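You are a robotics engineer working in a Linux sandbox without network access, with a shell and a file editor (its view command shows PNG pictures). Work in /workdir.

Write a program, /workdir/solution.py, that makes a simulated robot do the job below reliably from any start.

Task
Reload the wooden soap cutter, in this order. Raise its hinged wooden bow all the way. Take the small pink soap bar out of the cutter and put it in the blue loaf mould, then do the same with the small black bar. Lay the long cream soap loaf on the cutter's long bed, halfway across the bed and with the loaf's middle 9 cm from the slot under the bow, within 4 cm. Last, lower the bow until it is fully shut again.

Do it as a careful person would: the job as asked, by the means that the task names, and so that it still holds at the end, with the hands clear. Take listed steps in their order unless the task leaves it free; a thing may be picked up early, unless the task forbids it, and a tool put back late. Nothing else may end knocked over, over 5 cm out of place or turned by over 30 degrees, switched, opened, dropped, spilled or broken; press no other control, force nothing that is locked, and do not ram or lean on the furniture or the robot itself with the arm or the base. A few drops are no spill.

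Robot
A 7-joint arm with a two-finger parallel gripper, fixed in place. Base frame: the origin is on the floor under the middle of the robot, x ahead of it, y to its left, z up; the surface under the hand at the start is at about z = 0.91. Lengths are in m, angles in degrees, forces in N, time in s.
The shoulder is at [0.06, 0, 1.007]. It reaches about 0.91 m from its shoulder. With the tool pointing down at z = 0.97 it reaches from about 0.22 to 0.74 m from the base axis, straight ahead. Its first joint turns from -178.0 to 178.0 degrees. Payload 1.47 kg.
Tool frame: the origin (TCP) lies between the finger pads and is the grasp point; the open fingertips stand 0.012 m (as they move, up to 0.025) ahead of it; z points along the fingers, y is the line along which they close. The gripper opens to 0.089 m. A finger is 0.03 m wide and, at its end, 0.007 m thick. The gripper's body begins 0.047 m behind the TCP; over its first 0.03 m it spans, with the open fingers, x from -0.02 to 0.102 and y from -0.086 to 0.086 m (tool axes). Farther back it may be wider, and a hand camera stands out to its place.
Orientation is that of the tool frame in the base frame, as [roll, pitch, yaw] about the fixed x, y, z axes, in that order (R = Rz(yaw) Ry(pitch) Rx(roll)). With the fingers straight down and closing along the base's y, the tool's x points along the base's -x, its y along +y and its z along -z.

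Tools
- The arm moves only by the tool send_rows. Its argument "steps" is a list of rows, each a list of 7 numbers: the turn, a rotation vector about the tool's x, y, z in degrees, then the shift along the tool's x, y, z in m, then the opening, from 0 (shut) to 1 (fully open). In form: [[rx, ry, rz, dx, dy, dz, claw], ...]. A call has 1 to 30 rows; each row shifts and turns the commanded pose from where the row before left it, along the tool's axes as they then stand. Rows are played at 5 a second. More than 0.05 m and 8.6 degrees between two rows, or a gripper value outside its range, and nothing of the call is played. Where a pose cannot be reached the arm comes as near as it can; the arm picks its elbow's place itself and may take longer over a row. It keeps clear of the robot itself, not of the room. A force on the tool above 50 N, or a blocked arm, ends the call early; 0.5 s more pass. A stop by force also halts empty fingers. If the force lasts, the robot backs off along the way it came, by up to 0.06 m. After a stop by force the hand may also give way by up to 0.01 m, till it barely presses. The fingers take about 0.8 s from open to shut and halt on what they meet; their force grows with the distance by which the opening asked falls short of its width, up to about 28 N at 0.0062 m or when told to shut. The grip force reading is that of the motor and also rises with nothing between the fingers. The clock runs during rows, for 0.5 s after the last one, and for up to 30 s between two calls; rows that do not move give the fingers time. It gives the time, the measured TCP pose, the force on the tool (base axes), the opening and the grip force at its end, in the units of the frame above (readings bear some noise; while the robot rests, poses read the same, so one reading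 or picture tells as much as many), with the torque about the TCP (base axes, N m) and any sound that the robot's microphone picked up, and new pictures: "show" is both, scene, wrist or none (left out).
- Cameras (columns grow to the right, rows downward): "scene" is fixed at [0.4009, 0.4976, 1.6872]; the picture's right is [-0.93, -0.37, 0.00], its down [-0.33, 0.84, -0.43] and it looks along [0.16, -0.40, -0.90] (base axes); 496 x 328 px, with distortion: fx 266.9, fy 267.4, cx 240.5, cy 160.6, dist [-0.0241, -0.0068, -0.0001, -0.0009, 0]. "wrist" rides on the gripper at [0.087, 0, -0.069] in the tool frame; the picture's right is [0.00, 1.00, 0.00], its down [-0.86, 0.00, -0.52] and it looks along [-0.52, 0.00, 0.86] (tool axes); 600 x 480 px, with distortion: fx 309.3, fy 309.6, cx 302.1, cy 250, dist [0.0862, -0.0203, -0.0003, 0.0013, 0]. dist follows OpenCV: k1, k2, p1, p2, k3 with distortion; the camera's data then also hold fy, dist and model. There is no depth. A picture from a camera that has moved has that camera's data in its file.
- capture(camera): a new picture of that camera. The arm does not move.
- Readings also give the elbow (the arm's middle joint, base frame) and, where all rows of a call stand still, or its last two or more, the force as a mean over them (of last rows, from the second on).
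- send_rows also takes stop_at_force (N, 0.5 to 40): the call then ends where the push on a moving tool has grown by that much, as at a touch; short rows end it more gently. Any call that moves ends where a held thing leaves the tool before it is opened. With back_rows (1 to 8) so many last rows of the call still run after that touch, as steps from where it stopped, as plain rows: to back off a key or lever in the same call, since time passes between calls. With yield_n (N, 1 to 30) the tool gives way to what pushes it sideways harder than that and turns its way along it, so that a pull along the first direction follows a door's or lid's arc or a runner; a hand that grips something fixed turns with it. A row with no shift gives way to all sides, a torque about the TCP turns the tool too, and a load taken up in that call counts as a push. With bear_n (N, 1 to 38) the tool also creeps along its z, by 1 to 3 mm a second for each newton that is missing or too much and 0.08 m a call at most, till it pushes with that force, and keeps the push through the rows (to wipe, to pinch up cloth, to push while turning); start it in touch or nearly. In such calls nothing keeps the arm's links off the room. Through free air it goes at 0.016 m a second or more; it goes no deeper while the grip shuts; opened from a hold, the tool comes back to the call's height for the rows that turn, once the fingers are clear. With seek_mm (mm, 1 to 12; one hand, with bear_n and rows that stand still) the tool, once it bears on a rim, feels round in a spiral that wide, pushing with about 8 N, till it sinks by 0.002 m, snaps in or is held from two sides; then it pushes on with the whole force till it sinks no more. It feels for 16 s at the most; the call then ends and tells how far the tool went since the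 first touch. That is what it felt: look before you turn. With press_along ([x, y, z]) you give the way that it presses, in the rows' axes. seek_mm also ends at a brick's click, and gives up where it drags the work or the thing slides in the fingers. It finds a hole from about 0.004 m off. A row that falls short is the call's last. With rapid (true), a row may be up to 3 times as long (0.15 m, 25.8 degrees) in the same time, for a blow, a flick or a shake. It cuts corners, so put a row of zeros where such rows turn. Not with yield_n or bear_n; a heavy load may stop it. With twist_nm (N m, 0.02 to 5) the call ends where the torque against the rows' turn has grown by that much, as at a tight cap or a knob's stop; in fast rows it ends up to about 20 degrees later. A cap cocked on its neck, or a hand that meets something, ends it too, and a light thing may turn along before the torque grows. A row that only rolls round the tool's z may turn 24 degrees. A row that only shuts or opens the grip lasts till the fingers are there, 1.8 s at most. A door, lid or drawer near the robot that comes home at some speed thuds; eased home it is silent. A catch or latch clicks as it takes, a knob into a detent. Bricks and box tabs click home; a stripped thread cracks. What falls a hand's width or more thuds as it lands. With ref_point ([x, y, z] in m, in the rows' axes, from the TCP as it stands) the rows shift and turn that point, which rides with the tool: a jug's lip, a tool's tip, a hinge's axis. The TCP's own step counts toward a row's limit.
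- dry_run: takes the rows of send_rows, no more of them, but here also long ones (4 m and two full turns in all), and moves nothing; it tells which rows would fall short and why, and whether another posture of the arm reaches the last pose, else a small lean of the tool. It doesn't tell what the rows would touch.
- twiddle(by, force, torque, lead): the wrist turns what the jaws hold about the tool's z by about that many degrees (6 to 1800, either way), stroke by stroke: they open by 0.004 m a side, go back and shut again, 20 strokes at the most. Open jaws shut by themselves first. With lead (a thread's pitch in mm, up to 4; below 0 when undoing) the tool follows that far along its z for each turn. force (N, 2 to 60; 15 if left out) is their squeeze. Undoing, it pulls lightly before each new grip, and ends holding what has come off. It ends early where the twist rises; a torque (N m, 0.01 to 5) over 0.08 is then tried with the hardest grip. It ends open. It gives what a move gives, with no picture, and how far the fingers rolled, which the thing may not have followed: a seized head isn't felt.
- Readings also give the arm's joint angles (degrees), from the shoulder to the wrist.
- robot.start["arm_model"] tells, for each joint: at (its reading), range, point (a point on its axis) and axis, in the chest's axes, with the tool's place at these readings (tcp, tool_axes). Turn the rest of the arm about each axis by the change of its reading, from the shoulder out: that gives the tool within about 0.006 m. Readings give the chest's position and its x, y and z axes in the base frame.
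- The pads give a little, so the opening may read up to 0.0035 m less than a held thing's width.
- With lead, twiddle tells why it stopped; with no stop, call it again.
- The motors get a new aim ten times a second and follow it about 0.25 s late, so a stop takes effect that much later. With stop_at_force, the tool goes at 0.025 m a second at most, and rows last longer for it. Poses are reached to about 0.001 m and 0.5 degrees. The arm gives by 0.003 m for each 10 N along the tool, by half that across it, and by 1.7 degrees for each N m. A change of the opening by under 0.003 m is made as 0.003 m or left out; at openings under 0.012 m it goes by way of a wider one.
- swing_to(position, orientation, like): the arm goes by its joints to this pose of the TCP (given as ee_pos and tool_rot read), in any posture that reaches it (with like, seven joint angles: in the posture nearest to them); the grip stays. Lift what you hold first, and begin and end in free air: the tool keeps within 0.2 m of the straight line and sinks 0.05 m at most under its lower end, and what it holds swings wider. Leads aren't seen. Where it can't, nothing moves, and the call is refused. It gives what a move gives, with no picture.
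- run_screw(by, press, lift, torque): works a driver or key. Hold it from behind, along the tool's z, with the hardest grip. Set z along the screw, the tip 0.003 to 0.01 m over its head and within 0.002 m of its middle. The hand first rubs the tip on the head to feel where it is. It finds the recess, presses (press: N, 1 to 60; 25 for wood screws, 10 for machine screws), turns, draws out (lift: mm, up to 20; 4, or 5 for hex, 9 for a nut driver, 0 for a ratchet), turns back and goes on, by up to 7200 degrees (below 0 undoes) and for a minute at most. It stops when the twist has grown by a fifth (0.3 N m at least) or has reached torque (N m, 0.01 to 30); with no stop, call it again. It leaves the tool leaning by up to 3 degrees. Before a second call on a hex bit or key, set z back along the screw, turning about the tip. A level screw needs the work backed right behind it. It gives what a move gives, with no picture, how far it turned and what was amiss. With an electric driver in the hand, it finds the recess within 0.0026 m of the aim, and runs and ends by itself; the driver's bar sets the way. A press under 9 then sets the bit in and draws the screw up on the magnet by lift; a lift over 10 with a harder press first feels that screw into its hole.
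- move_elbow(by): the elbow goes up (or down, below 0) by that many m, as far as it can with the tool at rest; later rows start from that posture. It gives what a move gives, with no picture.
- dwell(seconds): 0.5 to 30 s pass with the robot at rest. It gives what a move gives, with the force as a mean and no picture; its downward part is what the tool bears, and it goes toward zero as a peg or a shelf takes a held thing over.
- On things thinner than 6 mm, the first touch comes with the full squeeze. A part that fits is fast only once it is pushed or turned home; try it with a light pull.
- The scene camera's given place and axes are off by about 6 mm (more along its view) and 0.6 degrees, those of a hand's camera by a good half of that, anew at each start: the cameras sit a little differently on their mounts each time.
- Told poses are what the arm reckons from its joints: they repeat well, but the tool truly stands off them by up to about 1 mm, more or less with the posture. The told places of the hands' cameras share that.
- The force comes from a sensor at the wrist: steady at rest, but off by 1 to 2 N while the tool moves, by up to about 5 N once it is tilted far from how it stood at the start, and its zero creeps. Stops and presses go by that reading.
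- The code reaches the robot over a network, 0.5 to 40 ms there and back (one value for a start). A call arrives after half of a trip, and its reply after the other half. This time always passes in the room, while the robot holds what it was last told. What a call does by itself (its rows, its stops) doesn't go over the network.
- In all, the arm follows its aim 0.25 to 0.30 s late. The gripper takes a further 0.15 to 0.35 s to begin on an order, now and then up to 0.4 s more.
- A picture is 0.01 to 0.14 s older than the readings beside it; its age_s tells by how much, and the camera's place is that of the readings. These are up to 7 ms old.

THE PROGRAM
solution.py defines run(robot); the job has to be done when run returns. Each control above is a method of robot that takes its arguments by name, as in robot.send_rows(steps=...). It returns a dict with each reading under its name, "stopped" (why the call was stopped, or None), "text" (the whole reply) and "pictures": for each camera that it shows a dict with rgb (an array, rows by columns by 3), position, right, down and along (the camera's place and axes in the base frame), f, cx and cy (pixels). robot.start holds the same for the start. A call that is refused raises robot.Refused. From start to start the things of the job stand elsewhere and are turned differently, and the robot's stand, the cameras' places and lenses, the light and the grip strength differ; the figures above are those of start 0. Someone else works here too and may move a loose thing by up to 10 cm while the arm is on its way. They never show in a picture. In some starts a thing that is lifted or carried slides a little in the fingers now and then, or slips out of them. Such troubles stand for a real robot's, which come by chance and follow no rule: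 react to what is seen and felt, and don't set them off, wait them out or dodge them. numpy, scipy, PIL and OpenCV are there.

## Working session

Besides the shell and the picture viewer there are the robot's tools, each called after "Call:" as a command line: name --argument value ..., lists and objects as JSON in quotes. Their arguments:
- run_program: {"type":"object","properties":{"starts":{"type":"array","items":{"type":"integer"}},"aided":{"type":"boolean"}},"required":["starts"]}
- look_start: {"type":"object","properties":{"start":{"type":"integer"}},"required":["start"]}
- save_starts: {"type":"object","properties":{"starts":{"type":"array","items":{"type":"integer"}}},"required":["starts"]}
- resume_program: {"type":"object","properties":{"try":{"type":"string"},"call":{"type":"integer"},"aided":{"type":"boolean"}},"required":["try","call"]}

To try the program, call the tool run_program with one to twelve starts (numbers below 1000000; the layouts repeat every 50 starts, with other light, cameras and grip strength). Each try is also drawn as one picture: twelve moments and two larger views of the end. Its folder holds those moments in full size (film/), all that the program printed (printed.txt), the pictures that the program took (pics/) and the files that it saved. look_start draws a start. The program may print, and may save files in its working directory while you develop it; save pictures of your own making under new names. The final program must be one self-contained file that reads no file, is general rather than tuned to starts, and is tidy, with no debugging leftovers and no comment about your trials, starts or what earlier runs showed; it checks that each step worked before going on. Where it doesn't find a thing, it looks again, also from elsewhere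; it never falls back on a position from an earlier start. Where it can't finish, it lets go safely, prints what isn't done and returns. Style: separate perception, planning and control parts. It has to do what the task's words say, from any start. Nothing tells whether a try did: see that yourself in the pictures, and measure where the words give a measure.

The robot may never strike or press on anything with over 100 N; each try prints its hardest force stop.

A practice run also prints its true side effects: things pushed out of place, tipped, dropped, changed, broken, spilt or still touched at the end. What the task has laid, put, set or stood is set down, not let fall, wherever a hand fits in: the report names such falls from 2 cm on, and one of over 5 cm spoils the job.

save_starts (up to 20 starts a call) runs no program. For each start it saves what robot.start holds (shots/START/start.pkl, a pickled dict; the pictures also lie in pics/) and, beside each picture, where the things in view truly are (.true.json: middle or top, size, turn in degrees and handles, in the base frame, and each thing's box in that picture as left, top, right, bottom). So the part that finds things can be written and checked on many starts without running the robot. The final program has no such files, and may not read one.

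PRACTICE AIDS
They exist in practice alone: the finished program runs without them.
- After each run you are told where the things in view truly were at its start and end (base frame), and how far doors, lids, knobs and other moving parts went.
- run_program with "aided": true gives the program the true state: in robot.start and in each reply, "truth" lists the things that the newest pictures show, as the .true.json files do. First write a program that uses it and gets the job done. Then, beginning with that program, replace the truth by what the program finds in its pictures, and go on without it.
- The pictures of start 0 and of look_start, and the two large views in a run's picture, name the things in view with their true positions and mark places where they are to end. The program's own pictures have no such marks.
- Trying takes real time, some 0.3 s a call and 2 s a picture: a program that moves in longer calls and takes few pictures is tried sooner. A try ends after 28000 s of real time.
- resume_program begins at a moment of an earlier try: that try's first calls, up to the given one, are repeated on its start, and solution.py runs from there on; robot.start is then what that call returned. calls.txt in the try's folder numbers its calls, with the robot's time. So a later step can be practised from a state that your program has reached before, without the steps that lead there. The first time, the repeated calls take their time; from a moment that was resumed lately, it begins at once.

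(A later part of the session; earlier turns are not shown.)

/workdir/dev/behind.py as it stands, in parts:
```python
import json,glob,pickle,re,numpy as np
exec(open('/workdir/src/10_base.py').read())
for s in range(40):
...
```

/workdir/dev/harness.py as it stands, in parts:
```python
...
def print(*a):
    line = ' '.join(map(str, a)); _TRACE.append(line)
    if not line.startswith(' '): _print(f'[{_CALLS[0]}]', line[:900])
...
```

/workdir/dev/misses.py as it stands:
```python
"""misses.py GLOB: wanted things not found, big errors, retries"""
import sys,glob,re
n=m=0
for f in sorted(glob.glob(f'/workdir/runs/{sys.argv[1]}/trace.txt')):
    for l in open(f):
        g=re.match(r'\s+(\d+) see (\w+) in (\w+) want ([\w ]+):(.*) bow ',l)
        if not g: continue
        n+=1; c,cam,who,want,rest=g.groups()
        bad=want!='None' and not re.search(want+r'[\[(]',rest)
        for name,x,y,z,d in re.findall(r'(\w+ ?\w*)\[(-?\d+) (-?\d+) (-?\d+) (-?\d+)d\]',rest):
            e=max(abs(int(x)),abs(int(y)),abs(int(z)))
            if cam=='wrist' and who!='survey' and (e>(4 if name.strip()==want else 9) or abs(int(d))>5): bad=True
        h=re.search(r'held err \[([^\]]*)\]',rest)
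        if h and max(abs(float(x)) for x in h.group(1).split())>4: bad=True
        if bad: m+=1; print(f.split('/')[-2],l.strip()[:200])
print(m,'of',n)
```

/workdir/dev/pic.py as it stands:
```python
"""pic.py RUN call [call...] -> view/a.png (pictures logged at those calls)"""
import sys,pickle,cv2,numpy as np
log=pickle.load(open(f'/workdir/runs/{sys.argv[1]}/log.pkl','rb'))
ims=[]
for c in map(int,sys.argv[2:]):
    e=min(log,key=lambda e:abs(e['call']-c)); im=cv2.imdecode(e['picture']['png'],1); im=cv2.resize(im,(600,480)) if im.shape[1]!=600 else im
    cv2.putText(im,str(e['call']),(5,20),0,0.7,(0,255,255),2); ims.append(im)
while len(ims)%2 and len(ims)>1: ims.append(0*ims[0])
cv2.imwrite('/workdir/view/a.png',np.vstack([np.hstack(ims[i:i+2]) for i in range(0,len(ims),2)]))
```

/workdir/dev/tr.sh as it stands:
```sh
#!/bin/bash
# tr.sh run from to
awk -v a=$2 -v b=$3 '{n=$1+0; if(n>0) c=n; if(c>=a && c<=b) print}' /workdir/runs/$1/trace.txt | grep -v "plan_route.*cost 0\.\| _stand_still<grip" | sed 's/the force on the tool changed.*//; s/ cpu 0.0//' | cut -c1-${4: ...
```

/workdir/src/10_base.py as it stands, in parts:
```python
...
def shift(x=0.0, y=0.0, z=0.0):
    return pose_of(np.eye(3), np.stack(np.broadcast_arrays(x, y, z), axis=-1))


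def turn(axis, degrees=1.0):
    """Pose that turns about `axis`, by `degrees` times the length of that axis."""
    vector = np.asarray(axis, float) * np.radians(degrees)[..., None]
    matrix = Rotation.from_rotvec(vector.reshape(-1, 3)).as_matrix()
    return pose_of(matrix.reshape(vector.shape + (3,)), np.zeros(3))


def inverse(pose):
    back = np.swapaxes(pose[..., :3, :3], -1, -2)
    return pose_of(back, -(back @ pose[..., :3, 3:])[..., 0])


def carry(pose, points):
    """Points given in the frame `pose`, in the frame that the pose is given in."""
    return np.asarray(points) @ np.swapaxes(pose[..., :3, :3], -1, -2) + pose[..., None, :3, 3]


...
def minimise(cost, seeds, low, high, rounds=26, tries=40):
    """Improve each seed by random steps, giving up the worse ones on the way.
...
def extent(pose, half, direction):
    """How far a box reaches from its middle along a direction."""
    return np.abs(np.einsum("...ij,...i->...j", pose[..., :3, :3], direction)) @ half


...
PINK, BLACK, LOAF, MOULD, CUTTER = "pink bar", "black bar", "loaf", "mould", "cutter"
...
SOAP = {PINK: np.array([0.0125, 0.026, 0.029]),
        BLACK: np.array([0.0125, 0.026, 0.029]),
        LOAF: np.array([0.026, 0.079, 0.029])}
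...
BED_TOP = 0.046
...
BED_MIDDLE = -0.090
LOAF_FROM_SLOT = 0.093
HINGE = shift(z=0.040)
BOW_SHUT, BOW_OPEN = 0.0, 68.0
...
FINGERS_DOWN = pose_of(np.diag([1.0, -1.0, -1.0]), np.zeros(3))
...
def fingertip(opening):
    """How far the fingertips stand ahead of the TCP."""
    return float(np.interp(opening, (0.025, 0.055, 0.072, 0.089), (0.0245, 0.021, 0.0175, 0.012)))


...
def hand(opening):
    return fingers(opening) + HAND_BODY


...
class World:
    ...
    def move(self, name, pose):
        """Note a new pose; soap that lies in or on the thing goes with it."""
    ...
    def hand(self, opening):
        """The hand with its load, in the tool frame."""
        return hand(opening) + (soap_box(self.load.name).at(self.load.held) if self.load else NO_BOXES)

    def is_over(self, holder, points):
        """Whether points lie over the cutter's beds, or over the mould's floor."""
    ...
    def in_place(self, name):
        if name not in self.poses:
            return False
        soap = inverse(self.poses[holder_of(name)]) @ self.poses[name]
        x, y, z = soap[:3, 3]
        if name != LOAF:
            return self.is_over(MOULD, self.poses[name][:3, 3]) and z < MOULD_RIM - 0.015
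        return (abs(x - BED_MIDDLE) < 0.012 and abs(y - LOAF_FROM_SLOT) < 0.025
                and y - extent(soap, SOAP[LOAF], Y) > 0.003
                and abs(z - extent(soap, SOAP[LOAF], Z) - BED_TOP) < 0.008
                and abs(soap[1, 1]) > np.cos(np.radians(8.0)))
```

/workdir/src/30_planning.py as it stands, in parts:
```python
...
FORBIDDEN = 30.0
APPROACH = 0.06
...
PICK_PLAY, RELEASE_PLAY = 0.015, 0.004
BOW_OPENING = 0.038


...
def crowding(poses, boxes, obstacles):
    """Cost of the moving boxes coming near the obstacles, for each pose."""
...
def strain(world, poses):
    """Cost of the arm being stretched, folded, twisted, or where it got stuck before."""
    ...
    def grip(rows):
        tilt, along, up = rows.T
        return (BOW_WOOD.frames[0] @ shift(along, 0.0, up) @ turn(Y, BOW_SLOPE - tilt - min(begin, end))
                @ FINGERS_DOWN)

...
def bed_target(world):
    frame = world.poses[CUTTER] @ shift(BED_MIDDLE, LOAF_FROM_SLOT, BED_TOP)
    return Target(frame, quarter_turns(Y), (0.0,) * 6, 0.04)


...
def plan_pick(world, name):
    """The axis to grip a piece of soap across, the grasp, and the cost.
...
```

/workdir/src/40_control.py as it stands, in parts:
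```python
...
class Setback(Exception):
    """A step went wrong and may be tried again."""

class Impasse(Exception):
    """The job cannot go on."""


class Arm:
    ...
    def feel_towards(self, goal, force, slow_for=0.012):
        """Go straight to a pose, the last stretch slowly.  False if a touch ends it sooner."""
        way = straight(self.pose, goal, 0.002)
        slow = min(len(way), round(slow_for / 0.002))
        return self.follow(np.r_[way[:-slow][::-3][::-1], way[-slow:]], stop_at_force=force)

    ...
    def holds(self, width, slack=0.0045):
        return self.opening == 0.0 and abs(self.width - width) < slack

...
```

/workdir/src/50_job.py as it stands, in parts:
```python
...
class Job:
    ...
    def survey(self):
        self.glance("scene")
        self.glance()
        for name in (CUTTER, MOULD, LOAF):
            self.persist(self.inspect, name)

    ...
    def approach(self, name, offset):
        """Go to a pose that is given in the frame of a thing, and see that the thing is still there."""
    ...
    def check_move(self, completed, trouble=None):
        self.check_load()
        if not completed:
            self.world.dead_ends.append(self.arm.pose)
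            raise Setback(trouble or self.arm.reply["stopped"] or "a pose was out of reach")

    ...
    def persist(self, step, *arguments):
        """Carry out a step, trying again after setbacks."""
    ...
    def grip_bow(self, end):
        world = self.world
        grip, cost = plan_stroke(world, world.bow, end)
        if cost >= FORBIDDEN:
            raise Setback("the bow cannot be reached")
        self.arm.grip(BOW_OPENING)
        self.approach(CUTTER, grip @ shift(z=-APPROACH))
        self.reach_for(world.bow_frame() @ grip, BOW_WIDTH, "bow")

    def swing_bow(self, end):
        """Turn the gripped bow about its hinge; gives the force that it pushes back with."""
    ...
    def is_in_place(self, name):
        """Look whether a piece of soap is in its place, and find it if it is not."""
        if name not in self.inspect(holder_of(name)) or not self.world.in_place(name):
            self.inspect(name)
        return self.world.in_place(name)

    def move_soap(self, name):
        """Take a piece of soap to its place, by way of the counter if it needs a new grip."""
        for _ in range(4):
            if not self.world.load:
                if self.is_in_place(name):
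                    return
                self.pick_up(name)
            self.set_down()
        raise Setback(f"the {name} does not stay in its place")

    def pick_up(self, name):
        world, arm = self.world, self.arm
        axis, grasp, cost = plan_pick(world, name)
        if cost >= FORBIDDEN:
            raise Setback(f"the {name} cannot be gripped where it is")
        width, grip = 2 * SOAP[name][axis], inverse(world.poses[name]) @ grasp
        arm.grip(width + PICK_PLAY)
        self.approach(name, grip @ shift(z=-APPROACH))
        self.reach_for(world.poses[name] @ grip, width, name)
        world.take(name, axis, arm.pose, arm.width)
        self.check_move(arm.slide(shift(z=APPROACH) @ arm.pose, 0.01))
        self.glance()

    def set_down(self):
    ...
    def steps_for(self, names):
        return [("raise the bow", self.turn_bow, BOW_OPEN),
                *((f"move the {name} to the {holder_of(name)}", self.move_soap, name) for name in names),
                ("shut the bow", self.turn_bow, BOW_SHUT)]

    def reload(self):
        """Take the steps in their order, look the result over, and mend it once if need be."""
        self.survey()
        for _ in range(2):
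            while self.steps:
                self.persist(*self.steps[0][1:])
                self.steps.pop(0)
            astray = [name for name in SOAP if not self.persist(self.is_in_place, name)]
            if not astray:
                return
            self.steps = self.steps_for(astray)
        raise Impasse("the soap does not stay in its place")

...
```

```bash
cd /workdir && dev/tr.sh 015_start26 90 200 220
```

```text
  90 t196.3 grip<lower<set_down n1 p[0.1376, 0.6421, 0.9688] F[-0.4, -0.1, 0.1] w0.0562 q[97, 33, -27, 77, 33, 71, 95] e[0.06, 0.2, 1.23] mean force: [-0.37, 0.0, 0.21]
  91 t199.6 slide<lower<set_down n14 p[0.1379, 0.642, 1.0693] F[-0.4, 0.2, 0.0] w0.0562 q[92, 34, -26, 59, 31, 86, 101] e[0.07, 0.2, 1.22] 
  92 t203.6 travel<inspect<is_in_place n17 p[0.12, 0.633, 1.1072] F[-0.8, -0.3, -0.3] w0.0562 q[107, 21, -24, 75, -4, 70, 38] e[0.04, 0.15, 1.26] 
    93 see wrist in inspect want mould: black bar[-0 1 -0 -0d] loaf[-1 1 -0 -0d] mould[-0 1 0 -0d] pink bar[-1 0 0 -3d] bow 67.5/67.6 cpu 0.4
  94 t208.6 travel<inspect<is_in_place n16 p[0.3861, 0.3554, 1.2593] F[-0.6, -0.2, -0.1] w0.0562 q[92, -17, -35, 91, -13, 76, 7] e[0.09, -0.04, 1.3] 
  95 t209.4 inspect<is_in_place<move_soap n0 p[0.3861, 0.3558, 1.2591] F[-0.6, -0.1, -0.3] w0.0562 q[92, -17, -35, 91, -13, 76, 7] e[0.09, -0.04, 1.3] out of reach, approached as far as the arm can: row 1
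    96 see wrist in inspect want cutter: cutter[-1 2 -0 0d] loaf[-1 1 -0 -0d] bow 67.5/67.6 cpu 0.8
  97 t215.0 travel<inspect<is_in_place n17 p[-0.0219, 0.4418, 1.0881] F[-0.6, -0.2, -0.1] w0.0562 q[106, -17, 4, 120, -24, 65, 68] e[0.07, -0.03, 1.3] 
    98 see wrist in inspect want loaf: loaf[-1 1 0 -0d] bow 67.5/67.6 cpu 0.4
    plan_pick: axis 0 cost 0.2 tilt 0 cpu 0.8
  99 t218.0 grip<pick_up<move_soap n1 p[-0.0218, 0.4418, 1.0881] F[-0.7, -0.2, -0.2] w0.0671 q[106, -17, 4, 120, -23, 65, 68] e[0.07, -0.03, 1.3] mean force: [-0.6, -0.23, -0.24]
  100 t221.9 travel<approach<pick_up n17 p[0.0099, 0.4807, 1.0075] F[-0.3, 0.2, 0.4] w0.0671 q[104, 1, -8, 109, 0, 70, -37] e[0.05, 0.06, 1.3] 
    101 see wrist in approach want loaf: loaf[-1 1 -1 -0d] bow 67.5/67.6 cpu 0.4
  102 t224.0 slide<reach_for<pick_up n2 p[0.0096, 0.4798, 1.0016] F[-0.6, 0.1, -0.2] w0.0671 q[104, 2, -8, 109, 0, 69, -37] e[0.05, 0.06, 1.3] 
  103 t227.6 feel_towards<reach_for<pick_up n14 p[0.0089, 0.4799, 0.9463] F[-0.3, -0.3, -0.1] w0.0671 q[103, 4, -7, 116, 0, 60, -37] e[0.05, 0.07, 1.3] 
  104 t230.2 grip<reach_for<pick_up n1 p[0.0089, 0.4796, 0.9458] F[-0.6, -0.7, -0.5] w0.0519 q[103, 4, -7, 116, 0, 60, -37] e[0.05, 0.07, 1.3] mean force: [-0.56, 0.15, -0.07]
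  105 t233.1 slide<pick_up<move_soap n8 p[0.0096, 0.4795, 1.0068] F[-0.6, 0.0, -4.4] w0.0519 q[102, 1, -6, 109, 0, 70, -37] e[0.05, 0.06, 1.3] 
    106 see wrist in pick_up want None: held err [ 0.  0. -1.] bow 67.5/67.6 cpu 0.3
    plan_set_down: row [ 0.  0. -0.  0.  0.  0.  0.] cost 0.2 tilt 0 z 0.9932 open 0.0560 parked False cpu 0.2
  107 t238.4 travel<set_down<move_soap n15 p[0.3767, 0.392, 1.0329] F[-0.5, 0.2, -4.8] w0.0519 q[82, 6, -32, 100, 3, 75, -87] e[0.1, 0.07, 1.29] 
    108 see wrist in set_down want cutter: cutter[0 -0 -0 0d] held err [-0.  0. -1.] bow 67.5/67.6 cpu 0.6
    plan_set_down: row [ 0.  0. -0.  0.  0.  0.  0.] cost 0.2 tilt 0 z 0.9933 open 0.0560 parked False cpu 0.2
  109 t240.9 slide<set_down<move_soap n2 p[0.3792, 0.3911, 1.0339] F[-0.6, -0.2, -4.6] w0.0519 q[82, 5, -32, 100, 3, 74, -86] e[0.1, 0.07, 1.29] 
  110 t244.6 feel_towards<lower<set_down n15 p[0.3789, 0.3913, 0.992] F[-1.0, -0.7, -2.2] w0.0519 q[81, 7, -32, 106, 4, 68, -87] e[0.1, 0.07, 1.29] stopped in row 15: 
  111 t246.0 grip<lower<set_down n1 p[0.3784, 0.3913, 0.9923] F[-0.8, 0.1, 0.2] w0.0558 q[81, 6, -32, 106, 4, 68, -87] e[0.1, 0.07, 1.29] mean force: [-0.92, -0.34, -0.24]
  112 t247.9 slide<lower<set_down n7 p[0.3782, 0.3908, 1.0324] F[-0.5, -0.2, -0.2] w0.0558 q[80, 5, -31, 101, 3, 74, -87] e[0.1, 0.07, 1.29] 
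  113 t251.8 travel<inspect<is_in_place n13 p[0.3992, 0.3335, 1.26] F[-0.7, -0.3, -0.2] w0.0558 q[72, -8, -30, 82, 8, 87, -34] e[0.09, -0.0, 1.3] 
    114 see wrist in inspect want cutter: cutter[-1 2 -0 0d] loaf[-1 2 0 0d] bow 67.6/67.6 cpu 0.7
  115 t254.4 travel<inspect<turn_bow n3 p[0.3969, 0.3328, 1.2615] F[-0.8, -0.3, -0.4] w0.0558 q[72, -8, -30, 82, 8, 87, -34] e[0.08, -0.01, 1.3] 
    116 see wrist in inspect want cutter: cutter[-1 1 -0 0d] loaf[-1 1 0 0d] bow 67.5/67.6 cpu 0.7
    plan_stroke: cost 1.3 cpu 0.2
  117 t257.2 grip<grip_bow<turn_bow n1 p[0.3972, 0.3327, 1.2616] F[-0.5, -0.2, -0.2] w0.0374 q[72, -8, -30, 82, 8, 87, -33] e[0.08, -0.01, 1.3] mean force: [-0.64, -0.18, -0.18]
  118 t259.9 travel<approach<grip_bow n9 p[0.5397, 0.4079, 1.189] F[-0.6, -0.1, 0.0] w0.0374 q[63, 24, -38, 60, 22, 82, -14] e[0.16, 0.12, 1.26] 
    119 see wrist in approach want cutter: cutter[-0 2 -0 0d] bow 67.5/67.6 cpu 0.6
  120 t262.2 slide<reach_for<grip_bow n2 p[0.5408, 0.4102, 1.1852] F[-0.7, -0.4, -0.4] w0.0374 q[64, 23, -38, 62, 22, 80, -14] e[0.16, 0.12, 1.26] 
  121 t265.8 feel_towards<reach_for<grip_bow n14 p[0.5524, 0.4251, 1.1336] F[-0.4, -0.2, -0.4] w0.0374 q[65, 24, -36, 69, 22, 72, -15] e[0.15, 0.13, 1.26] 
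  122 t267.2 grip<reach_for<grip_bow n1 p[0.5526, 0.4248, 1.1336] F[0.2, -0.9, -0.4] w0.0179 q[65, 24, -36, 69, 22, 72, -15] e[0.15, 0.13, 1.26] mean force: [-0.22, -0.39, -0.38]
  123 t270.9 swing_bow<turn_bow<persist n16 p[0.5049, 0.3769, 1.1417] F[2.2, -1.5, -0.6] w0.0179 q[75, -9, -34, 114, 2, 33, -7] e[0.09, -0.01, 1.3] mean force: [1.96, -1.59, -0.54]
  124 t272.2 grip<turn_bow<persist n1 p[0.5034, 0.3775, 1.1418] F[-0.5, -0.4, -0.2] w0.0374 q[75, -9, -34, 114, 2, 33, -7] e[0.09, -0.01, 1.3] mean force: [0.46, -0.93, -0.28]
  125 t273.8 slide<turn_bow<persist n5 p[0.4783, 0.3483, 1.187] F[-0.5, -0.4, -0.5] w0.0374 q[76, -18, -33, 114, -6, 41, -1] e[0.08, -0.05, 1.3] 
    plan_stroke: cost 0.0 cpu 0.2
  126 t274.7 grip<grip_bow<turn_bow n1 p[0.4783, 0.3483, 1.1868] F[-0.6, -0.4, -0.6] w0.0374 q[76, -18, -33, 114, -6, 41, -1] e[0.08, -0.05, 1.3] mean force: [-0.61, -0.37, -0.54]
  127 t277.3 travel<approach<grip_bow n7 p[0.4966, 0.366, 1.1905] F[-0.8, 0.4, -0.3] w0.0374 q[70, 15, -41, 69, 15, 87, -14] e[0.13, 0.1, 1.28] 
    128 see wrist in approach want cutter: cutter[-0 2 -0 -0d] loaf[-1 2 -0 0d] bow 47.0/47.0 cpu 0.9
  129 t279.9 slide<reach_for<grip_bow n2 p[0.4973, 0.3671, 1.1865] F[-0.4, 0.0, 0.2] w0.0374 q[70, 15, -41, 69, 15, 86, -14] e[0.13, 0.1, 1.28] 
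  130 t283.5 feel_towards<reach_for<grip_bow n14 p[0.5051, 0.3776, 1.1329] F[-0.6, -0.1, -0.2] w0.0374 q[72, 14, -39, 80, 14, 77, -14] e[0.13, 0.09, 1.28] 
  131 t284.8 grip<reach_for<grip_bow n1 p[0.5053, 0.3774, 1.1329] F[0.0, -0.8, -0.2] w0.0179 q[71, 14, -39, 80, 14, 77, -14] e[0.13, 0.09, 1.28] mean force: [-0.37, -0.48, -0.09]
  132 t288.9 swing_bow<turn_bow<persist n18 p[0.4561, 0.3283, 1.1143] F[2.8, -1.8, 1.2] w0.0179 q[76, -23, -34, 127, -12, 35, 1] e[0.07, -0.08, 1.29] mean force: [3.03, -1.59, 1.04]
  133 t290.5 grip<turn_bow<persist n1 p[0.4559, 0.3281, 1.1141] F[-0.8, -0.2, 0.0] w0.0374 q[76, -23, -34, 127, -12, 35, 1] e[0.07, -0.08, 1.29] mean force: [-0.4, -0.33, 0.0]
  134 t292.2 slide<turn_bow<persist n6 p[0.4315, 0.3018, 1.1613] F[-0.9, -0.1, -0.3] w0.0374 q[72, -30, -28, 125, -14, 46, 3] e[0.05, -0.11, 1.28] 
    plan_stroke: cost 0.0 cpu 0.2
  135 t293.1 grip<grip_bow<turn_bow n1 p[0.4316, 0.3019, 1.161] F[-1.0, -0.3, -0.3] w0.0374 q[72, -30, -28, 125, -14, 46, 3] e[0.05, -0.11, 1.28] mean force: [-0.9, -0.24, -0.28]
  136 t295.4 travel<approach<grip_bow n6 p[0.4472, 0.3175, 1.1714] F[-0.7, -0.1, -0.2] w0.0374 q[76, -6, -36, 92, 0, 78, -7] e[0.09, 0.01, 1.3] 
    137 see wrist in approach want cutter: cutter[0 1 0 -0d] loaf[0 1 0 0d] bow 24.0/24.3 cpu 0.8
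  138 t297.9 slide<reach_for<grip_bow n2 p[0.4489, 0.3173, 1.1667] F[-0.9, -0.2, -0.2] w0.0374 q[76, -6, -36, 93, 0, 78, -7] e[0.09, 0.01, 1.3] 
  139 t301.5 feel_towards<reach_for<grip_bow n14 p[0.4561, 0.3277, 1.1127] F[-0.7, 0.0, -0.3] w0.0374 q[75, -5, -36, 102, 1, 69, -7] e[0.09, 0.01, 1.3] 
  140 t302.8 grip<reach_for<grip_bow n1 p[0.4561, 0.3277, 1.1126] F[-0.7, -0.6, -0.3] w0.0179 q[75, -5, -36, 102, 1, 69, -7] e[0.09, 0.01, 1.3] mean force: [-0.74, -0.2, -0.2]
  141 t306.7 swing_bow<bow_to_stop<turn_bow n17 p[0.4192, 0.2911, 1.0737] F[1.0, -1.3, 1.0] w0.0179 q[70, -32, -30, 139, -18, 34, 4] e[0.05, -0.12, 1.28] mean force: [0.97, -1.24, 0.84]
  142 t308.3 swing_bow<bow_to_stop<turn_bow n5 p[0.4147, 0.2862, 1.0665] F[1.2, -2.5, 1.4] w0.0179 q[68, -34, -29, 144, -19, 29, 5] e[0.04, -0.12, 1.28] mean force: [1.26, -2.45, 1.39]
  143 t309.4 swing_bow<bow_to_stop<turn_bow n3 p[0.4137, 0.2853, 1.0647] F[2.3, -2.0, 1.2] w0.0179 q[68, -34, -29, 145, -20, 28, 5] e[0.04, -0.13, 1.27] mean force: [1.83, -1.96, 1.25]
  144 t310.6 swing_bow<bow_to_stop<turn_bow n3 p[0.4135, 0.2852, 1.0644] F[2.4, 0.3, 3.1] w0.0179 q[68, -34, -29, 145, -20, 27, 5] e[0.04, -0.13, 1.28] mean force: [2.44, 0.32, 3.07]
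      TRUTH moved oat soap loaf [0.379, 0.391, 0.985] -45.0 -> {'name': 'oat soap loaf', 'centre': [0.361, 0.439, 0.985], 'size': [0.158, 0.052, 0.058], 'yaw': -45.0, 'tilt': 0, 'foot_top_z': [0.956, 1.014]}
  145 t312.3 grip<turn_bow<persist n1 p[0.4135, 0.2852, 1.0644] F[-0.5, -0.1, -0.5] w0.0374 q[68, -34, -29, 145, -20, 27, 5] e[0.04, -0.13, 1.28] mean force: [-0.16, -0.19, -0.15]
  146 t313.9 slide<turn_bow<persist n5 p[0.3871, 0.2563, 1.1097] F[-0.9, 0.1, -0.4] w0.0374 q[65, -44, -24, 144, -19, 38, 5] e[0.01, -0.16, 1.25] 
  147 t316.0 travel<inspect<turn_bow n7 p[0.3541, 0.3401, 1.2192] F[-0.5, -0.4, -0.3] w0.0374 q[71, -24, -15, 108, -12, 69, 13] e[0.05, -0.07, 1.3] 
    148 see wrist in inspect want cutter: cutter[-0 2 -0 0d] loaf[-0 1 0 0d] bow 0.2/-0.0 cpu 1.2
  149 t321.6 travel<inspect<is_in_place n15 p[0.1159, 0.6265, 1.1073] F[-0.7, -0.3, -0.5] w0.0374 q[88, 16, 2, 81, -16, 65, 44] e[0.06, 0.13, 1.28] 
    150 see wrist in inspect want mould: black bar[-0 1 -0 -0d] mould[-1 1 0 -0d] pink bar[-1 -0 0 -3d] bow 0.2/-0.0 cpu 0.4
  151 t324.0 travel<inspect<is_in_place n3 p[0.118, 0.6271, 1.1046] F[-0.8, 0.0, -0.1] w0.0374 q[88, 16, 2, 81, -15, 66, 42] e[0.06, 0.13, 1.27] 
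    152 see wrist in inspect want mould: black bar[-0 1 -0 0d] mould[-1 2 0 -0d] pink bar[-1 0 0 -3d] bow 0.2/-0.0 cpu 0.4
  153 t328.7 travel<inspect<is_in_place n15 p[0.3592, 0.3361, 1.2233] F[-0.5, -0.3, -0.2] w0.0374 q[68, -19, -16, 101, -6, 76, 2] e[0.06, -0.05, 1.3] 
    154 see wrist in inspect want cutter: cutter[-0 1 -0 0d] loaf[-0 1 0 0d] bow 0.3/-0.0 cpu 0.8
  155 t332.0 travel<inspect<is_in_place n6 p[0.3257, 0.3974, 1.139] F[-0.7, 0.0, -0.2] w0.0374 q[69, -17, -10, 114, -7, 62, 10] e[0.06, -0.04, 1.3] 
    156 see wrist in inspect want loaf: cutter[-0 1 -0 -0d] loaf[-0 1 0 0d] bow 0.3/-0.0 cpu 0.6
  157 t335.2 travel<inspect<turn_bow n6 p[0.3585, 0.3346, 1.2216] F[-0.7, -0.3, -0.2] w0.0374 q[68, -20, -16, 102, -6, 75, 2] e[0.05, -0.05, 1.3] 
    158 see wrist in inspect want cutter: cutter[-0 1 -0 0d] loaf[-0 1 1 0d] bow 0.3/-0.0 cpu 0.8
    plan_stroke: cost 0.0 cpu 0.2
  159 t337.7 grip<grip_bow<turn_bow n1 p[0.3582, 0.3349, 1.2213] F[-0.8, -0.2, -0.2] w0.0374 q[68, -20, -16, 102, -6, 75, 2] e[0.05, -0.05, 1.3] mean force: [-0.78, -0.19, -0.26]
  160 t339.6 travel<approach<grip_bow n7 p[0.3896, 0.2596, 1.1134] F[-0.9, -0.3, -0.1] w0.0374 q[61, -42, -21, 142, -13, 39, 1] e[0.0, -0.15, 1.26] 
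    161 see wrist in approach want cutter: cutter[-1 1 0 0d] loaf[-0 1 1 0d] bow 0.3/-0.0 cpu 0.8
  162 t342.1 slide<reach_for<grip_bow n2 p[0.392, 0.2607, 1.1103] F[-0.6, -0.3, -0.2] w0.0374 q[61, -41, -21, 142, -14, 39, 1] e[0.0, -0.15, 1.26] 
  163 t345.7 feel_towards<reach_for<grip_bow n14 p[0.4139, 0.2871, 1.067] F[-0.6, -0.3, -0.2] w0.0374 q[63, -32, -24, 144, -12, 28, 0] e[0.03, -0.11, 1.28] 
  164 t346.8 grip<reach_for<grip_bow n1 p[0.4145, 0.2864, 1.0673] F[1.0, -2.6, -0.2] w0.0179 q[63, -32, -24, 144, -13, 28, 0] e[0.03, -0.11, 1.28] mean force: [0.19, -1.2, -0.13]
  165 t350.9 swing_bow<turn_bow<persist n18 p[0.4553, 0.3275, 1.113] F[-2.2, -2.3, -0.8] w0.0179 q[69, -5, -30, 102, 1, 69, -8] e[0.09, 0.01, 1.3] mean force: [-2.33, -2.33, -0.68]
  166 t352.3 grip<turn_bow<persist n1 p[0.4557, 0.3277, 1.1132] F[-0.3, 0.1, 0.1] w0.0374 q[69, -5, -30, 102, 2, 69, -8] e[0.09, 0.01, 1.3] mean force: [-0.9, -0.66, -0.19]
  167 t353.8 slide<turn_bow<persist n5 p[0.4468, 0.3151, 1.1711] F[-0.4, 0.1, 0.0] w0.0374 q[68, -6, -29, 93, 1, 78, -8] e[0.09, 0.01, 1.3] 
    plan_stroke: cost 0.0 cpu 0.2
  168 t354.8 grip<grip_bow<turn_bow n1 p[0.4468, 0.3152, 1.171] F[-0.3, 0.0, 0.1] w0.0374 q[68, -6, -29, 93, 1, 78, -8] e[0.09, 0.01, 1.3] mean force: [-0.37, -0.04, -0.02]
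  169 t356.5 travel<approach<grip_bow n6 p[0.4323, 0.3003, 1.1623] F[-0.3, -0.2, -0.3] w0.0374 q[68, -28, -25, 124, -10, 46, 0] e[0.04, -0.1, 1.29] 
    170 see wrist in approach want cutter: cutter[-1 1 0 0d] loaf[-0 1 1 0d] bow 24.0/23.5 cpu 0.7
  171 t358.9 slide<reach_for<grip_bow n2 p[0.4341, 0.3022, 1.1582] F[-0.5, -0.2, -0.1] w0.0374 q[68, -28, -26, 125, -10, 44, 0] e[0.04, -0.1, 1.29] 
  172 t362.6 feel_towards<reach_for<grip_bow n14 p[0.4553, 0.3282, 1.1139] F[-0.6, -0.1, -0.4] w0.0374 q[69, -21, -28, 127, -7, 36, -2] e[0.06, -0.07, 1.3] 
  173 t363.9 grip<reach_for<grip_bow n1 p[0.4556, 0.3278, 1.1139] F[0.4, -1.7, -0.4] w0.0179 q[69, -21, -28, 127, -7, 36, -2] e[0.06, -0.07, 1.3] mean force: [-0.18, -0.96, -0.3]
  174 t368.0 swing_bow<turn_bow<persist n18 p[0.505, 0.3772, 1.1325] F[-2.5, -1.0, 0.8] w0.0179 q[67, 13, -34, 80, 12, 77, -13] e[0.13, 0.09, 1.28] mean force: [-1.87, -1.96, 0.75]
  175 t369.2 grip<turn_bow<persist n1 p[0.5052, 0.3773, 1.1324] F[-0.5, 0.0, -0.2] w0.0374 q[67, 13, -34, 80, 13, 76, -12] e[0.13, 0.09, 1.28] mean force: [-1.16, -0.31, 0.12]
  176 t370.9 slide<turn_bow<persist n6 p[0.497, 0.3648, 1.19] F[-0.5, 0.1, -0.2] w0.0374 q[65, 14, -34, 69, 13, 86, -12] e[0.13, 0.09, 1.28] 
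    plan_stroke: cost 1.3 cpu 0.2
  177 t371.9 grip<grip_bow<turn_bow n1 p[0.4969, 0.3648, 1.1899] F[-0.4, 0.1, -0.1] w0.0374 q[65, 14, -34, 69, 13, 86, -12] e[0.13, 0.09, 1.28] mean force: [-0.49, 0.1, -0.12]
  178 t374.4 travel<approach<grip_bow n7 p[0.4742, 0.342, 1.1929] F[-0.4, -0.2, -0.1] w0.0374 q[73, -19, -30, 115, -6, 40, -2] e[0.07, -0.06, 1.3] 
    179 see wrist in approach want cutter: cutter[-1 1 0 0d] loaf[-1 1 1 0d] bow 47.0/46.3 cpu 1.0
  180 t377.1 slide<reach_for<grip_bow n2 p[0.4751, 0.3441, 1.1878] F[-0.4, -0.2, -0.1] w0.0374 q[72, -19, -30, 116, -6, 38, -1] e[0.07, -0.06, 1.3] 
  181 t380.8 feel_towards<reach_for<grip_bow n14 p[0.4994, 0.3718, 1.1467] F[-0.6, -0.1, -0.2] w0.0374 q[75, -11, -33, 116, 0, 32, -6] e[0.08, -0.02, 1.3] 
  182 t382.1 grip<reach_for<grip_bow n1 p[0.4999, 0.3714, 1.1467] F[0.3, -1.0, -0.4] w0.0179 q[75, -11, -33, 116, 0, 32, -6] e[0.08, -0.02, 1.3] mean force: [-0.22, -0.44, -0.32]
  183 t385.6 swing_bow<bow_to_stop<turn_bow n15 p[0.5431, 0.4152, 1.1431] F[-0.4, -1.1, 0.0] w0.0179 q[68, 17, -36, 78, 18, 66, -15] e[0.14, 0.11, 1.28] mean force: [-0.34, -1.33, 0.13]
  184 t387.2 swing_bow<bow_to_stop<turn_bow n5 p[0.551, 0.4231, 1.1402] F[0.0, 0.1, 1.2] w0.0179 q[65, 23, -36, 69, 21, 72, -15] e[0.15, 0.12, 1.26] mean force: [-0.43, -0.32, 1.01]
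  185 t388.3 swing_bow<bow_to_stop<turn_bow n3 p[0.5513, 0.4235, 1.14] F[-2.8, -2.9, 1.7] w0.0179 q[64, 24, -36, 68, 21, 73, -15] e[0.16, 0.13, 1.26] mean force: [-2.81, -2.4, 1.47]
  186 t389.7 grip<turn_bow<persist n1 p[0.5522, 0.424, 1.1391] F[-0.5, -0.2, 0.0] w0.0374 q[64, 24, -36, 68, 21, 73, -14] e[0.16, 0.13, 1.26] mean force: [-1.27, -0.97, 0.51]
  187 t391.4 slide<turn_bow<persist n6 p[0.5391, 0.408, 1.1952] F[-0.8, -0.2, -0.1] w0.0374 q[62, 23, -35, 59, 20, 82, -13] e[0.16, 0.12, 1.26] 
  188 t393.6 travel<inspect<turn_bow n8 p[0.3859, 0.3548, 1.2594] F[-0.6, -0.4, -0.4] w0.0374 q[82, -16, -27, 92, -11, 75, 8] e[0.08, -0.04, 1.3] 
    189 see wrist in inspect want cutter: cutter[-1 2 0 0d] loaf[-1 2 1 0d] bow 67.6/67.6 cpu 1.4
  190 t396.9 travel<inspect<is_in_place n3 p[0.3845, 0.3557, 1.2572] F[-0.7, -0.1, -0.4] w0.0374 q[82, -16, -27, 94, -11, 74, 8] e[0.08, -0.04, 1.3] 
  191 t397.8 inspect<is_in_place<move_soap n0 p[0.3845, 0.3558, 1.2572] F[-0.7, -0.2, -0.5] w0.0374 q[82, -16, -27, 94, -11, 74, 8] e[0.08, -0.04, 1.3] out of reach, approached as far as the arm can: row 1
    192 see wrist in inspect want cutter: cutter[-1 2 -0 0d] loaf[-1 2 1 0d] bow 67.6/67.6 cpu 1.2
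  193 t401.7 travel<inspect<is_in_place n7 p[0.3297, 0.4091, 1.1341] F[-0.7, 0.0, -0.6] w0.0374 q[83, -19, -21, 117, -16, 55, 21] e[0.07, -0.05, 1.3] 
    194 see wrist in inspect want loaf: cutter[-1 1 -0 0d] loaf[-1 1 1 0d] bow 67.6/67.6 cpu 0.7
    plan_pick: axis 0 cost 41.0 tilt 0 cpu 2.5
Trying again: the loaf cannot be gripped where it is.
  195 t406.8 grip<get_clear<persist n1 p[0.3299, 0.409, 1.1344] F[-0.7, 0.0, -0.5] w0.0526 q[83, -19, -21, 117, -16, 55, 21] e[0.07, -0.05, 1.3] mean force: [-0.78, -0.01, -0.49]
  196 t408.4 slide<get_clear<persist n5 p[0.3291, 0.4088, 1.1646] F[-1.1, 0.0, -0.3] w0.0526 q[83, -18, -20, 112, -15, 60, 20] e[0.07, -0.05, 1.3] 
  197 t410.2 travel<inspect<is_in_place n6 p[0.3828, 0.3524, 1.2573] F[-0.8, -0.2, -0.7] w0.0526 q[80, -17, -25, 95, -11, 74, 8] e[0.07, -0.04, 1.3] 
  198 t411.1 inspect<is_in_place<move_soap n0 p[0.3826, 0.3525, 1.2574] F[-0.9, -0.1, -0.7] w0.0526 q[80, -17, -25, 95, -11, 74, 8] e[0.07, -0.04, 1.3] out of reach, approached as far as the arm can: row 1
    199 see wrist in inspect want cutter: cutter[-1 2 -0 0d] loaf[-1 2 1 0d] bow 67.6/67.6 cpu 1.1
  200 t414.9 travel<inspect<is_in_place n7 p[0.3315, 0.41, 1.1341] F[-0.8, 0.1, -0.1] w0.0526 q[82, -19, -20, 117, -16, 55, 20] e[0.07, -0.05, 1.3] 
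```

```bash
cd /workdir && ls runs/015_start26 runs/015_start26/film; cat runs/015_start26/printed.txt | tail -20; python3 dev/pic.py 015_start26 137 148 194; python3 dev/misses.py '015*' | tail -30; python3 dev/nudges.py '015*' | tail -40
```

```text
runs/015_start26:
calls.txt
film
film.png
log.pkl
pics
printed.txt
solution.py
trace.txt

runs/015_start26/film:
00_0s.png
01_18s.png
02_44s.png
03_69s.png
04_93s.png
05_121s.png
06_162s.png
07_209s.png
08_262s.png
09_325s.png
10_402s.png
11_489s.png
[194] Trying again: the loaf cannot be gripped where it is.
[201] Trying again: the loaf cannot be gripped where it is.
[208] Trying again: the loaf cannot be gripped where it is.
[215] Trying again: the loaf cannot be gripped where it is.
[222] Trying again: the loaf cannot be gripped where it is.
[229] Trying again: the loaf cannot be gripped where it is.
[236] Trying again: the loaf cannot be gripped where it is.
[238] Stopped, as the loaf cannot be gripped where it is. Not done: move the loaf to the cutter; shut the bow.
015_start26 6 see wrist in inspect want mould: black bar[-1 2 1 -0d] cutter[-1 1 0 -0d] pink bar[-0 1 0 -0d] bow 0.3/-0.0 cpu 0.6
015_start26 7 see scene in inspect want mould: bow 0.3/-0.0 cpu 0.6
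015_start26 9 see wrist in inspect want mould: cutter[-1 1 0 -0d] bow 0.3/-0.0 cpu 0.5
015_start26 10 see scene in inspect want mould: bow 0.3/-0.0 cpu 0.2
015_start26 12 see wrist in inspect want mould: black bar[-1 2 1 -0d] cutter[-1 1 0 -0d] loaf[-2 3 0 0d] mould[-1 5 -0 0d] pink bar[-0 1 0 -0d] bow 0.3/-0.0 cpu 0.3
015_start32 57 see wrist in set_down want mould: held err [-1.  0. -1.] bow 68.0/68.0 cpu 0.4
015_start32 80 see wrist in set_down want mould: mould[2 -1 1 -1d] held err [  1.  -1. -17.] bow 68.0/68.0 cpu 0.4
015_start34 59 see wrist in set_down want mould: mould[1 -5 -1 -3d] held err [ 0. -1. -0.] bow 68.1/68.0 cpu 0.6
8 of 466
015_start25 plan_pick 12.5
015_start26 caustic soda tub 9mm tilt 0 @40-51; plan_pick 41.0; plan_pick 40.9; plan_pick 40.8; plan_pick 40.7; plan_pick 40.7; plan_pick 40.6; plan_pick 40.6
015_start27 caustic soda tub 4mm tilt 0 @32-41; caustic soda tub 7mm tilt 0 @44-54
015_start30 distilled water bottle 6mm tilt 0 @31-43
015_start31 distilled water bottle 4mm tilt 0 @32-43
015_start32 distilled water bottle 4mm tilt 0 @31-42; call 12 travel F[-1.2  2.  -0.6] ; call 32 slide F[-1.2  1.9 -0.7] ; call 49 travel F[2.5 1.9 1.5] ; call 51 slide F[2.6 2.1 1.6] ; call 54 slide F[2.6 2.2 0.1] ; call 56 travel F[-1.5  2.1 -1.5] ; call 60 travel F[-1.4  2.6 -1.9] ; call 61 slide F[-1.1  2.1 -2. ] ; call 64 slide F[-1.4  2.5 -1. ] ; call 150 travel F[-0.7  2.5 -1. ] 
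015_start35 call 12 travel F[-2.5  1.2 -2.7] ; call 14 slide F[-2.3  1.6 -2.9] ; call 21 travel F[-2.7  1.6 -3.2] ; call 23 slide F[-2.7  1.8 -3.2] ; call 30 travel F[-3.2  1.8 -3.9] ; call 32 slide F[-2.8  2.1 -3.4] ; call 49 travel F[-3.4  2.5 -3.5] ; call 51 slide F[-3.5  3.1 -4. ] ; call 54 slide F[-3.4  2.7 -4.5] ; call 56 travel F[-0.4  2.8 -3.7] ; call 58 slide F[-0.6  2.6 -3.2] ; call 61 slide F[-0.6  2.6 -2.4] ; call 69 travel F[-2.7  2.5 -3.2] ; call 71 slide F[-2.8  2.5 -3.3] ; call 74 slide F[-2.8  2.4 -4. ] ; call 108 travel F[-1.5  1.9 -1.8] ; call 110 slide F[-1.6  1.8 -1.8] ; call 115 slide F[-2.8  3.  -3.2] ; call 124 slide F[-2.4  2.6 -2.8] ; call 135 slide F[-2.4  2.2 -2.8] ; call 136 travel F[-1.8  1.7 -1.9] ; call 138 travel F[-1.6  1.9 -2.1] ; call 144 travel F[-2.5  2.3 -2.5] 
```

View /workdir/view/a.png

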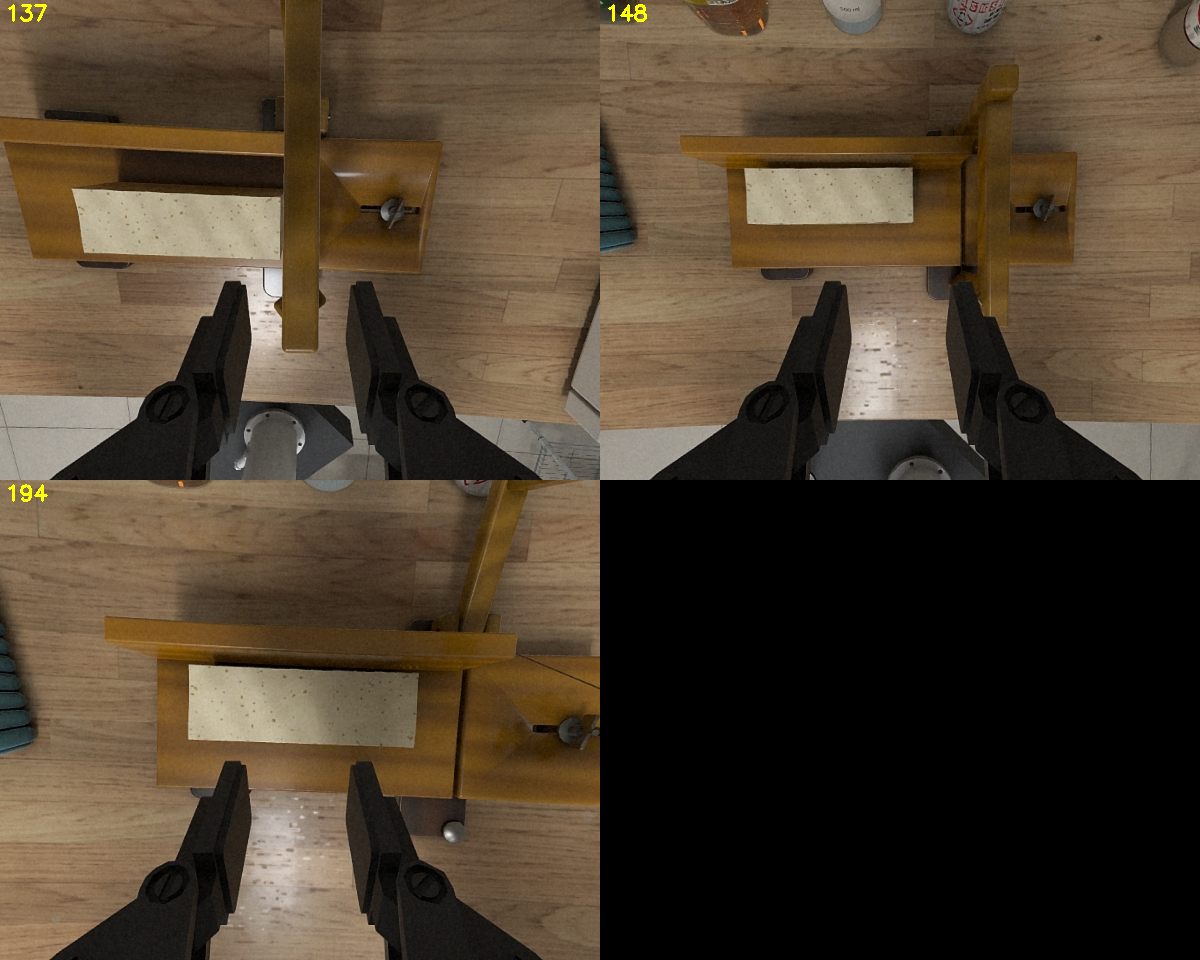

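```bash
cd /workdir && cp -r src src_v2 && python3 - <<'E'
import re
p='src/10_base.py'; s=open(p).read()
old=s[s.index("        return (abs(x - BED_MIDDLE) < 0.012"):]
new='''        return (np.hypot(x - BED_MIDDLE, y - LOAF_FROM_SLOT) < LOAF_TOLERANCE
                and y - extent(soap, SOAP[LOAF], Y) > 0.003
                and abs(z - extent(soap, SOAP[LOAF], Z) - BED_TOP) < 0.008
                and abs(soap[1, 1]) > np.cos(np.radians(8.0)))
'''
s=s.replace(old,new).replace("LOAF_FROM_SLOT = 0.093\n","LOAF_FROM_SLOT, LOAF_TOLERANCE = 0.093, 0.032\n")
open(p,'w').write(s)

p='src/30_planning.py'; s=open(p).read()
s=s.replace("BOW_OPENING = 0.038\n","BOW_OPENING, SHOVE_OPENING = 0.038, 0.025\n")
s+='''

def plan_shove(world):
    """Tool poses that push the loaf by one end towards its place on the bed, and their cost."""
    bed, half = bed_target(world).frame, SOAP[LOAF]
    loaf = inverse(bed) @ world.poses[LOAF]
    x, y, z = loaf[:3, 3]
    end = carry(loaf, [np.sign(y * loaf[1, 1]) * half[1] * Y])[0]
    face = bed @ shift(end[0], end[1], z) @ turn(Z, -90 * np.sign(y))
    slant = np.clip(x / y, -0.17, 0.17)
    travel = np.array([(-0.015, 0.0, APPROACH), (-0.015, 0.0, 0.0), (abs(y), -slant * abs(y), 0.0),
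                       (abs(y) - 0.015, -slant * abs(y), 0.0), (abs(y) - 0.03, -slant * abs(y), APPROACH)])
    obstacles = world.obstacles(without=(LOAF,))

    def path(rows):
        side, lean, roll, height = rows.T
        return (face @ shift(*travel.T)[:, None] @ shift(z=height) @ turn(X, roll) @ turn(Y, -lean) @ shift(-0.015)
                @ turn(Z, side) @ FINGERS_DOWN @ shift(z=-fingertip(SHOVE_OPENING)))

    def cost(rows):
        poses = path(rows).reshape(-1, 4, 4)
        trouble = crowding(poses, hand(SHOVE_OPENING), obstacles) + strain(world, poses)
        return trouble.reshape(len(travel), -1).max(axis=0) + (((rows[:, 1:] - (10, 0, 0)) / (40, 20, 0.02)) ** 2).sum(axis=1)

    seeds = [(side, lean, 0, 0.005) for side in (0, 180) for lean in (10, 45)]
    row, least = minimise(cost, seeds, (0, 5, -25, -0.01), (0, 60, 25, 0.018), 12)
    return path(row[None])[:, 0], least
'''
open(p,'w').write(s)

p='src/40_control.py'; s=open(p).read()
s=s.replace('''class Impasse(Exception):''','''class Relapse(Exception):
    """What an earlier step has done no longer holds."""


class Impasse(Exception):''')
open(p,'w').write(s)

p='src/50_job.py'; s=open(p).read()
s=s.replace('''        self.approach(CUTTER, grip @ shift(z=-APPROACH))
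''','''        self.approach(CUTTER, grip @ shift(z=-APPROACH))
        if end < min(world.bow, BOW_OPEN) and not world.in_place(LOAF):
            raise Relapse("the loaf has left its place")
''')
old=s[s.index("        for _ in range(4):\n            if not self.world.load"):s.index("        width, grip = 2 * SOAP[name][axis]")]
new='''        for _ in range(9):
            if self.world.load:
                self.set_down()
            elif self.is_in_place(name):
                return
            else:
                axis, grasp, cost = plan_pick(self.world, name)
                if cost < FORBIDDEN:
                    self.pick_up(name, axis, grasp)
                elif name == LOAF and self.world.is_over(CUTTER, self.world.poses[name][:3, 3]):
                    self.shove_loaf()
                else:
                    raise Setback(f"the {name} cannot be gripped where it is")
        raise Setback(f"the {name} does not stay in its place")

    def shove_loaf(self):
        """Push the loaf along the bed, where it lies too near the fence for a finger."""
        world, arm = self.world, self.arm
        path, cost = plan_shove(world)
        if cost >= FORBIDDEN:
            raise Setback("the loaf cannot be reached where it is")
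        arm.grip(SHOVE_OPENING)
        self.approach(LOAF, inverse(world.poses[LOAF]) @ path[0])
        for pose, force in zip(path[1:], (4.0, 9.0, 9.0, 9.0)):
            self.check_move(arm.feel_towards(pose, force), "the fingers met something while pushing the loaf")
        world.move(LOAF, path[2] @ inverse(path[1]) @ world.poses[LOAF])

    def pick_up(self, name, axis, grasp):
        world, arm = self.world, self.arm
'''
s=s.replace(old,new)
old=s[s.index('        """Take the steps in their order'):s.index('        raise Impasse("the soap does not stay')]
new='''        """Take the steps in their order, look the result over, and mend it if need be."""
        self.survey()
        for _ in range(3):
            try:
                while self.steps:
                    self.persist(*self.steps[0][1:])
                    self.steps.pop(0)
            except Relapse as relapse:
                print(f"Going back: {relapse}.")
            astray = [name for name in SOAP if not self.persist(self.is_in_place, name)]
            if not astray and not self.steps:
                return
            self.steps = self.steps_for(astray)
'''
s=s.replace(old,new)
open(p,'w').write(s)
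E
cat dev/plantest.py | head -40; cat dev/strip.py | head -50; cat dev/build.py; grep -h "TRUTH moved oat" runs/*/trace.txt | cut -c1-200 | awk '{print}' | wc -l
```

```text
import sys,time
from common import load
from data import *
np.set_printoptions(precision=3,suppress=True,linewidth=200)
BASEX={0:.74,1:.747,3:.754,4:.8,5:.792,6:.79,7:.745,10:.75,11:.746,12:.79,13:.84,14:.79,15:.745,17:.76,18:.79,19:.8,20:.8,21:.75,22:.8,23:.79,24:.84,25:.84,26:.8,27:.84,28:.79,29:.85,30:.84,31:.79,33:.85,34:.74,35:.85,36:.8,37:.745,38:.79,39:.8,2:.75,8:.75,9:.8,16:.75,32:.8}
def truth_world(s):
    d,T=load(s); w=World(shift(*d['pictures']['scene']['position']))
    pk=T['pink clay soap bar']; yaw=pk['yaw']+180
    w.poses[CUTTER]=shift(*T['cutter bow']['pivot'][:2],COUNTER)@turn(Z,yaw)
    for n,k in ((PINK,'pink clay soap bar'),(BLACK,'charcoal soap bar')): w.poses[n]=shift(*T[k]['centre'])@turn(Z,T[k]['yaw'])
    t=T['oat soap loaf']; w.poses[LOAF]=shift(*t['centre'])@turn(Z,t['yaw']+90)
    t=T['silicone loaf mould']; w.poses[MOULD]=shift(*t['centre'][:2],COUNTER)@turn(Z,t['yaw']+90)
    w.wall=turn(Z,round(wrap(yaw)/45)*45)@shift(BASEX[s]+0.095,0,COUNTER)
    return w
if __name__=='__main__':
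  for s in range(40):
    w=truth_world(s); w.wall=w.wall@shift(-0.01); out=f'{s}: '
    for a,b in ((0,24),(24,47),(47,68)):
        g,c=plan_stroke(w,a,b); out+=f'[{np.degrees(np.arccos(-(turn(Y,a)@g)[2,2])):.0f} {g[0,3]:.3f} {g[2,3]:.3f} c{c:.1f}]'
    if c>1: print(out,(inverse(w.wall)@w.poses[CUTTER])[0,3].round(3),flush=True)
from data import *
from plantest import truth_world
H=[.262,.192,.301,.268,.258,.258,.251,.226,.295,.198,.312,.203,.262,.248,.325,.31,.32,.258,.302,.262,.262,.168,.262,.258,.199,.298,.258,.258,.202,.258,.258,.255,.251,.254,.307,.264,.248,.316,.318,.208]
def real_world(s):
    w=truth_world(s); w.wall=w.poses[CUTTER]@shift(H[s]); return w
if __name__=='__main__':
  for s in np.argsort(H)[:26]:
    w=real_world(s); tall=Boxes.spanning((-0.135,0.1,-2,2,0,0.28)).at(w.wall); out=f'{s} {H[s]}'
    for a,b in ((24,47),(47,68)):
        g,c=plan_stroke(w,a,b); t=bow_frame(w.poses[CUTTER],b)@g; h=hand(0.045).at(t); n=len(h.half)
        gaps=box_gaps(h.frames,h.half,np.repeat(tall.frames,n,0),np.repeat(tall.half,n,0))
        out+=f' | c{c:.1f} tilt {np.degrees(np.arccos(-t[2,2])):.0f} fingers {gaps[:8].min():.3f} body {gaps[8:].min():.3f}'
    bw=BOW_WOOD.at(bow_frame(w.poses[CUTTER],68)); print(out,'bow',box_gaps(bw.frames,bw.half,np.repeat(tall.frames,3,0),np.repeat(tall.half,3,0)))
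"""build.py final | eyes | truth"""
import sys,glob
mode=sys.argv[1]
s=''.join(('\n' if i else '')+open(f).read() for i,f in enumerate(sorted(glob.glob('/workdir/src/*.py'))))
if mode!='final': s+=f'\n_MODE = {mode!r}\n'+open('/workdir/dev/harness.py').read()
open('/workdir/solution.py','w').write(s); compile(s,'solution.py','exec'); print(mode,len(s.splitlines()),'lines')
5
```

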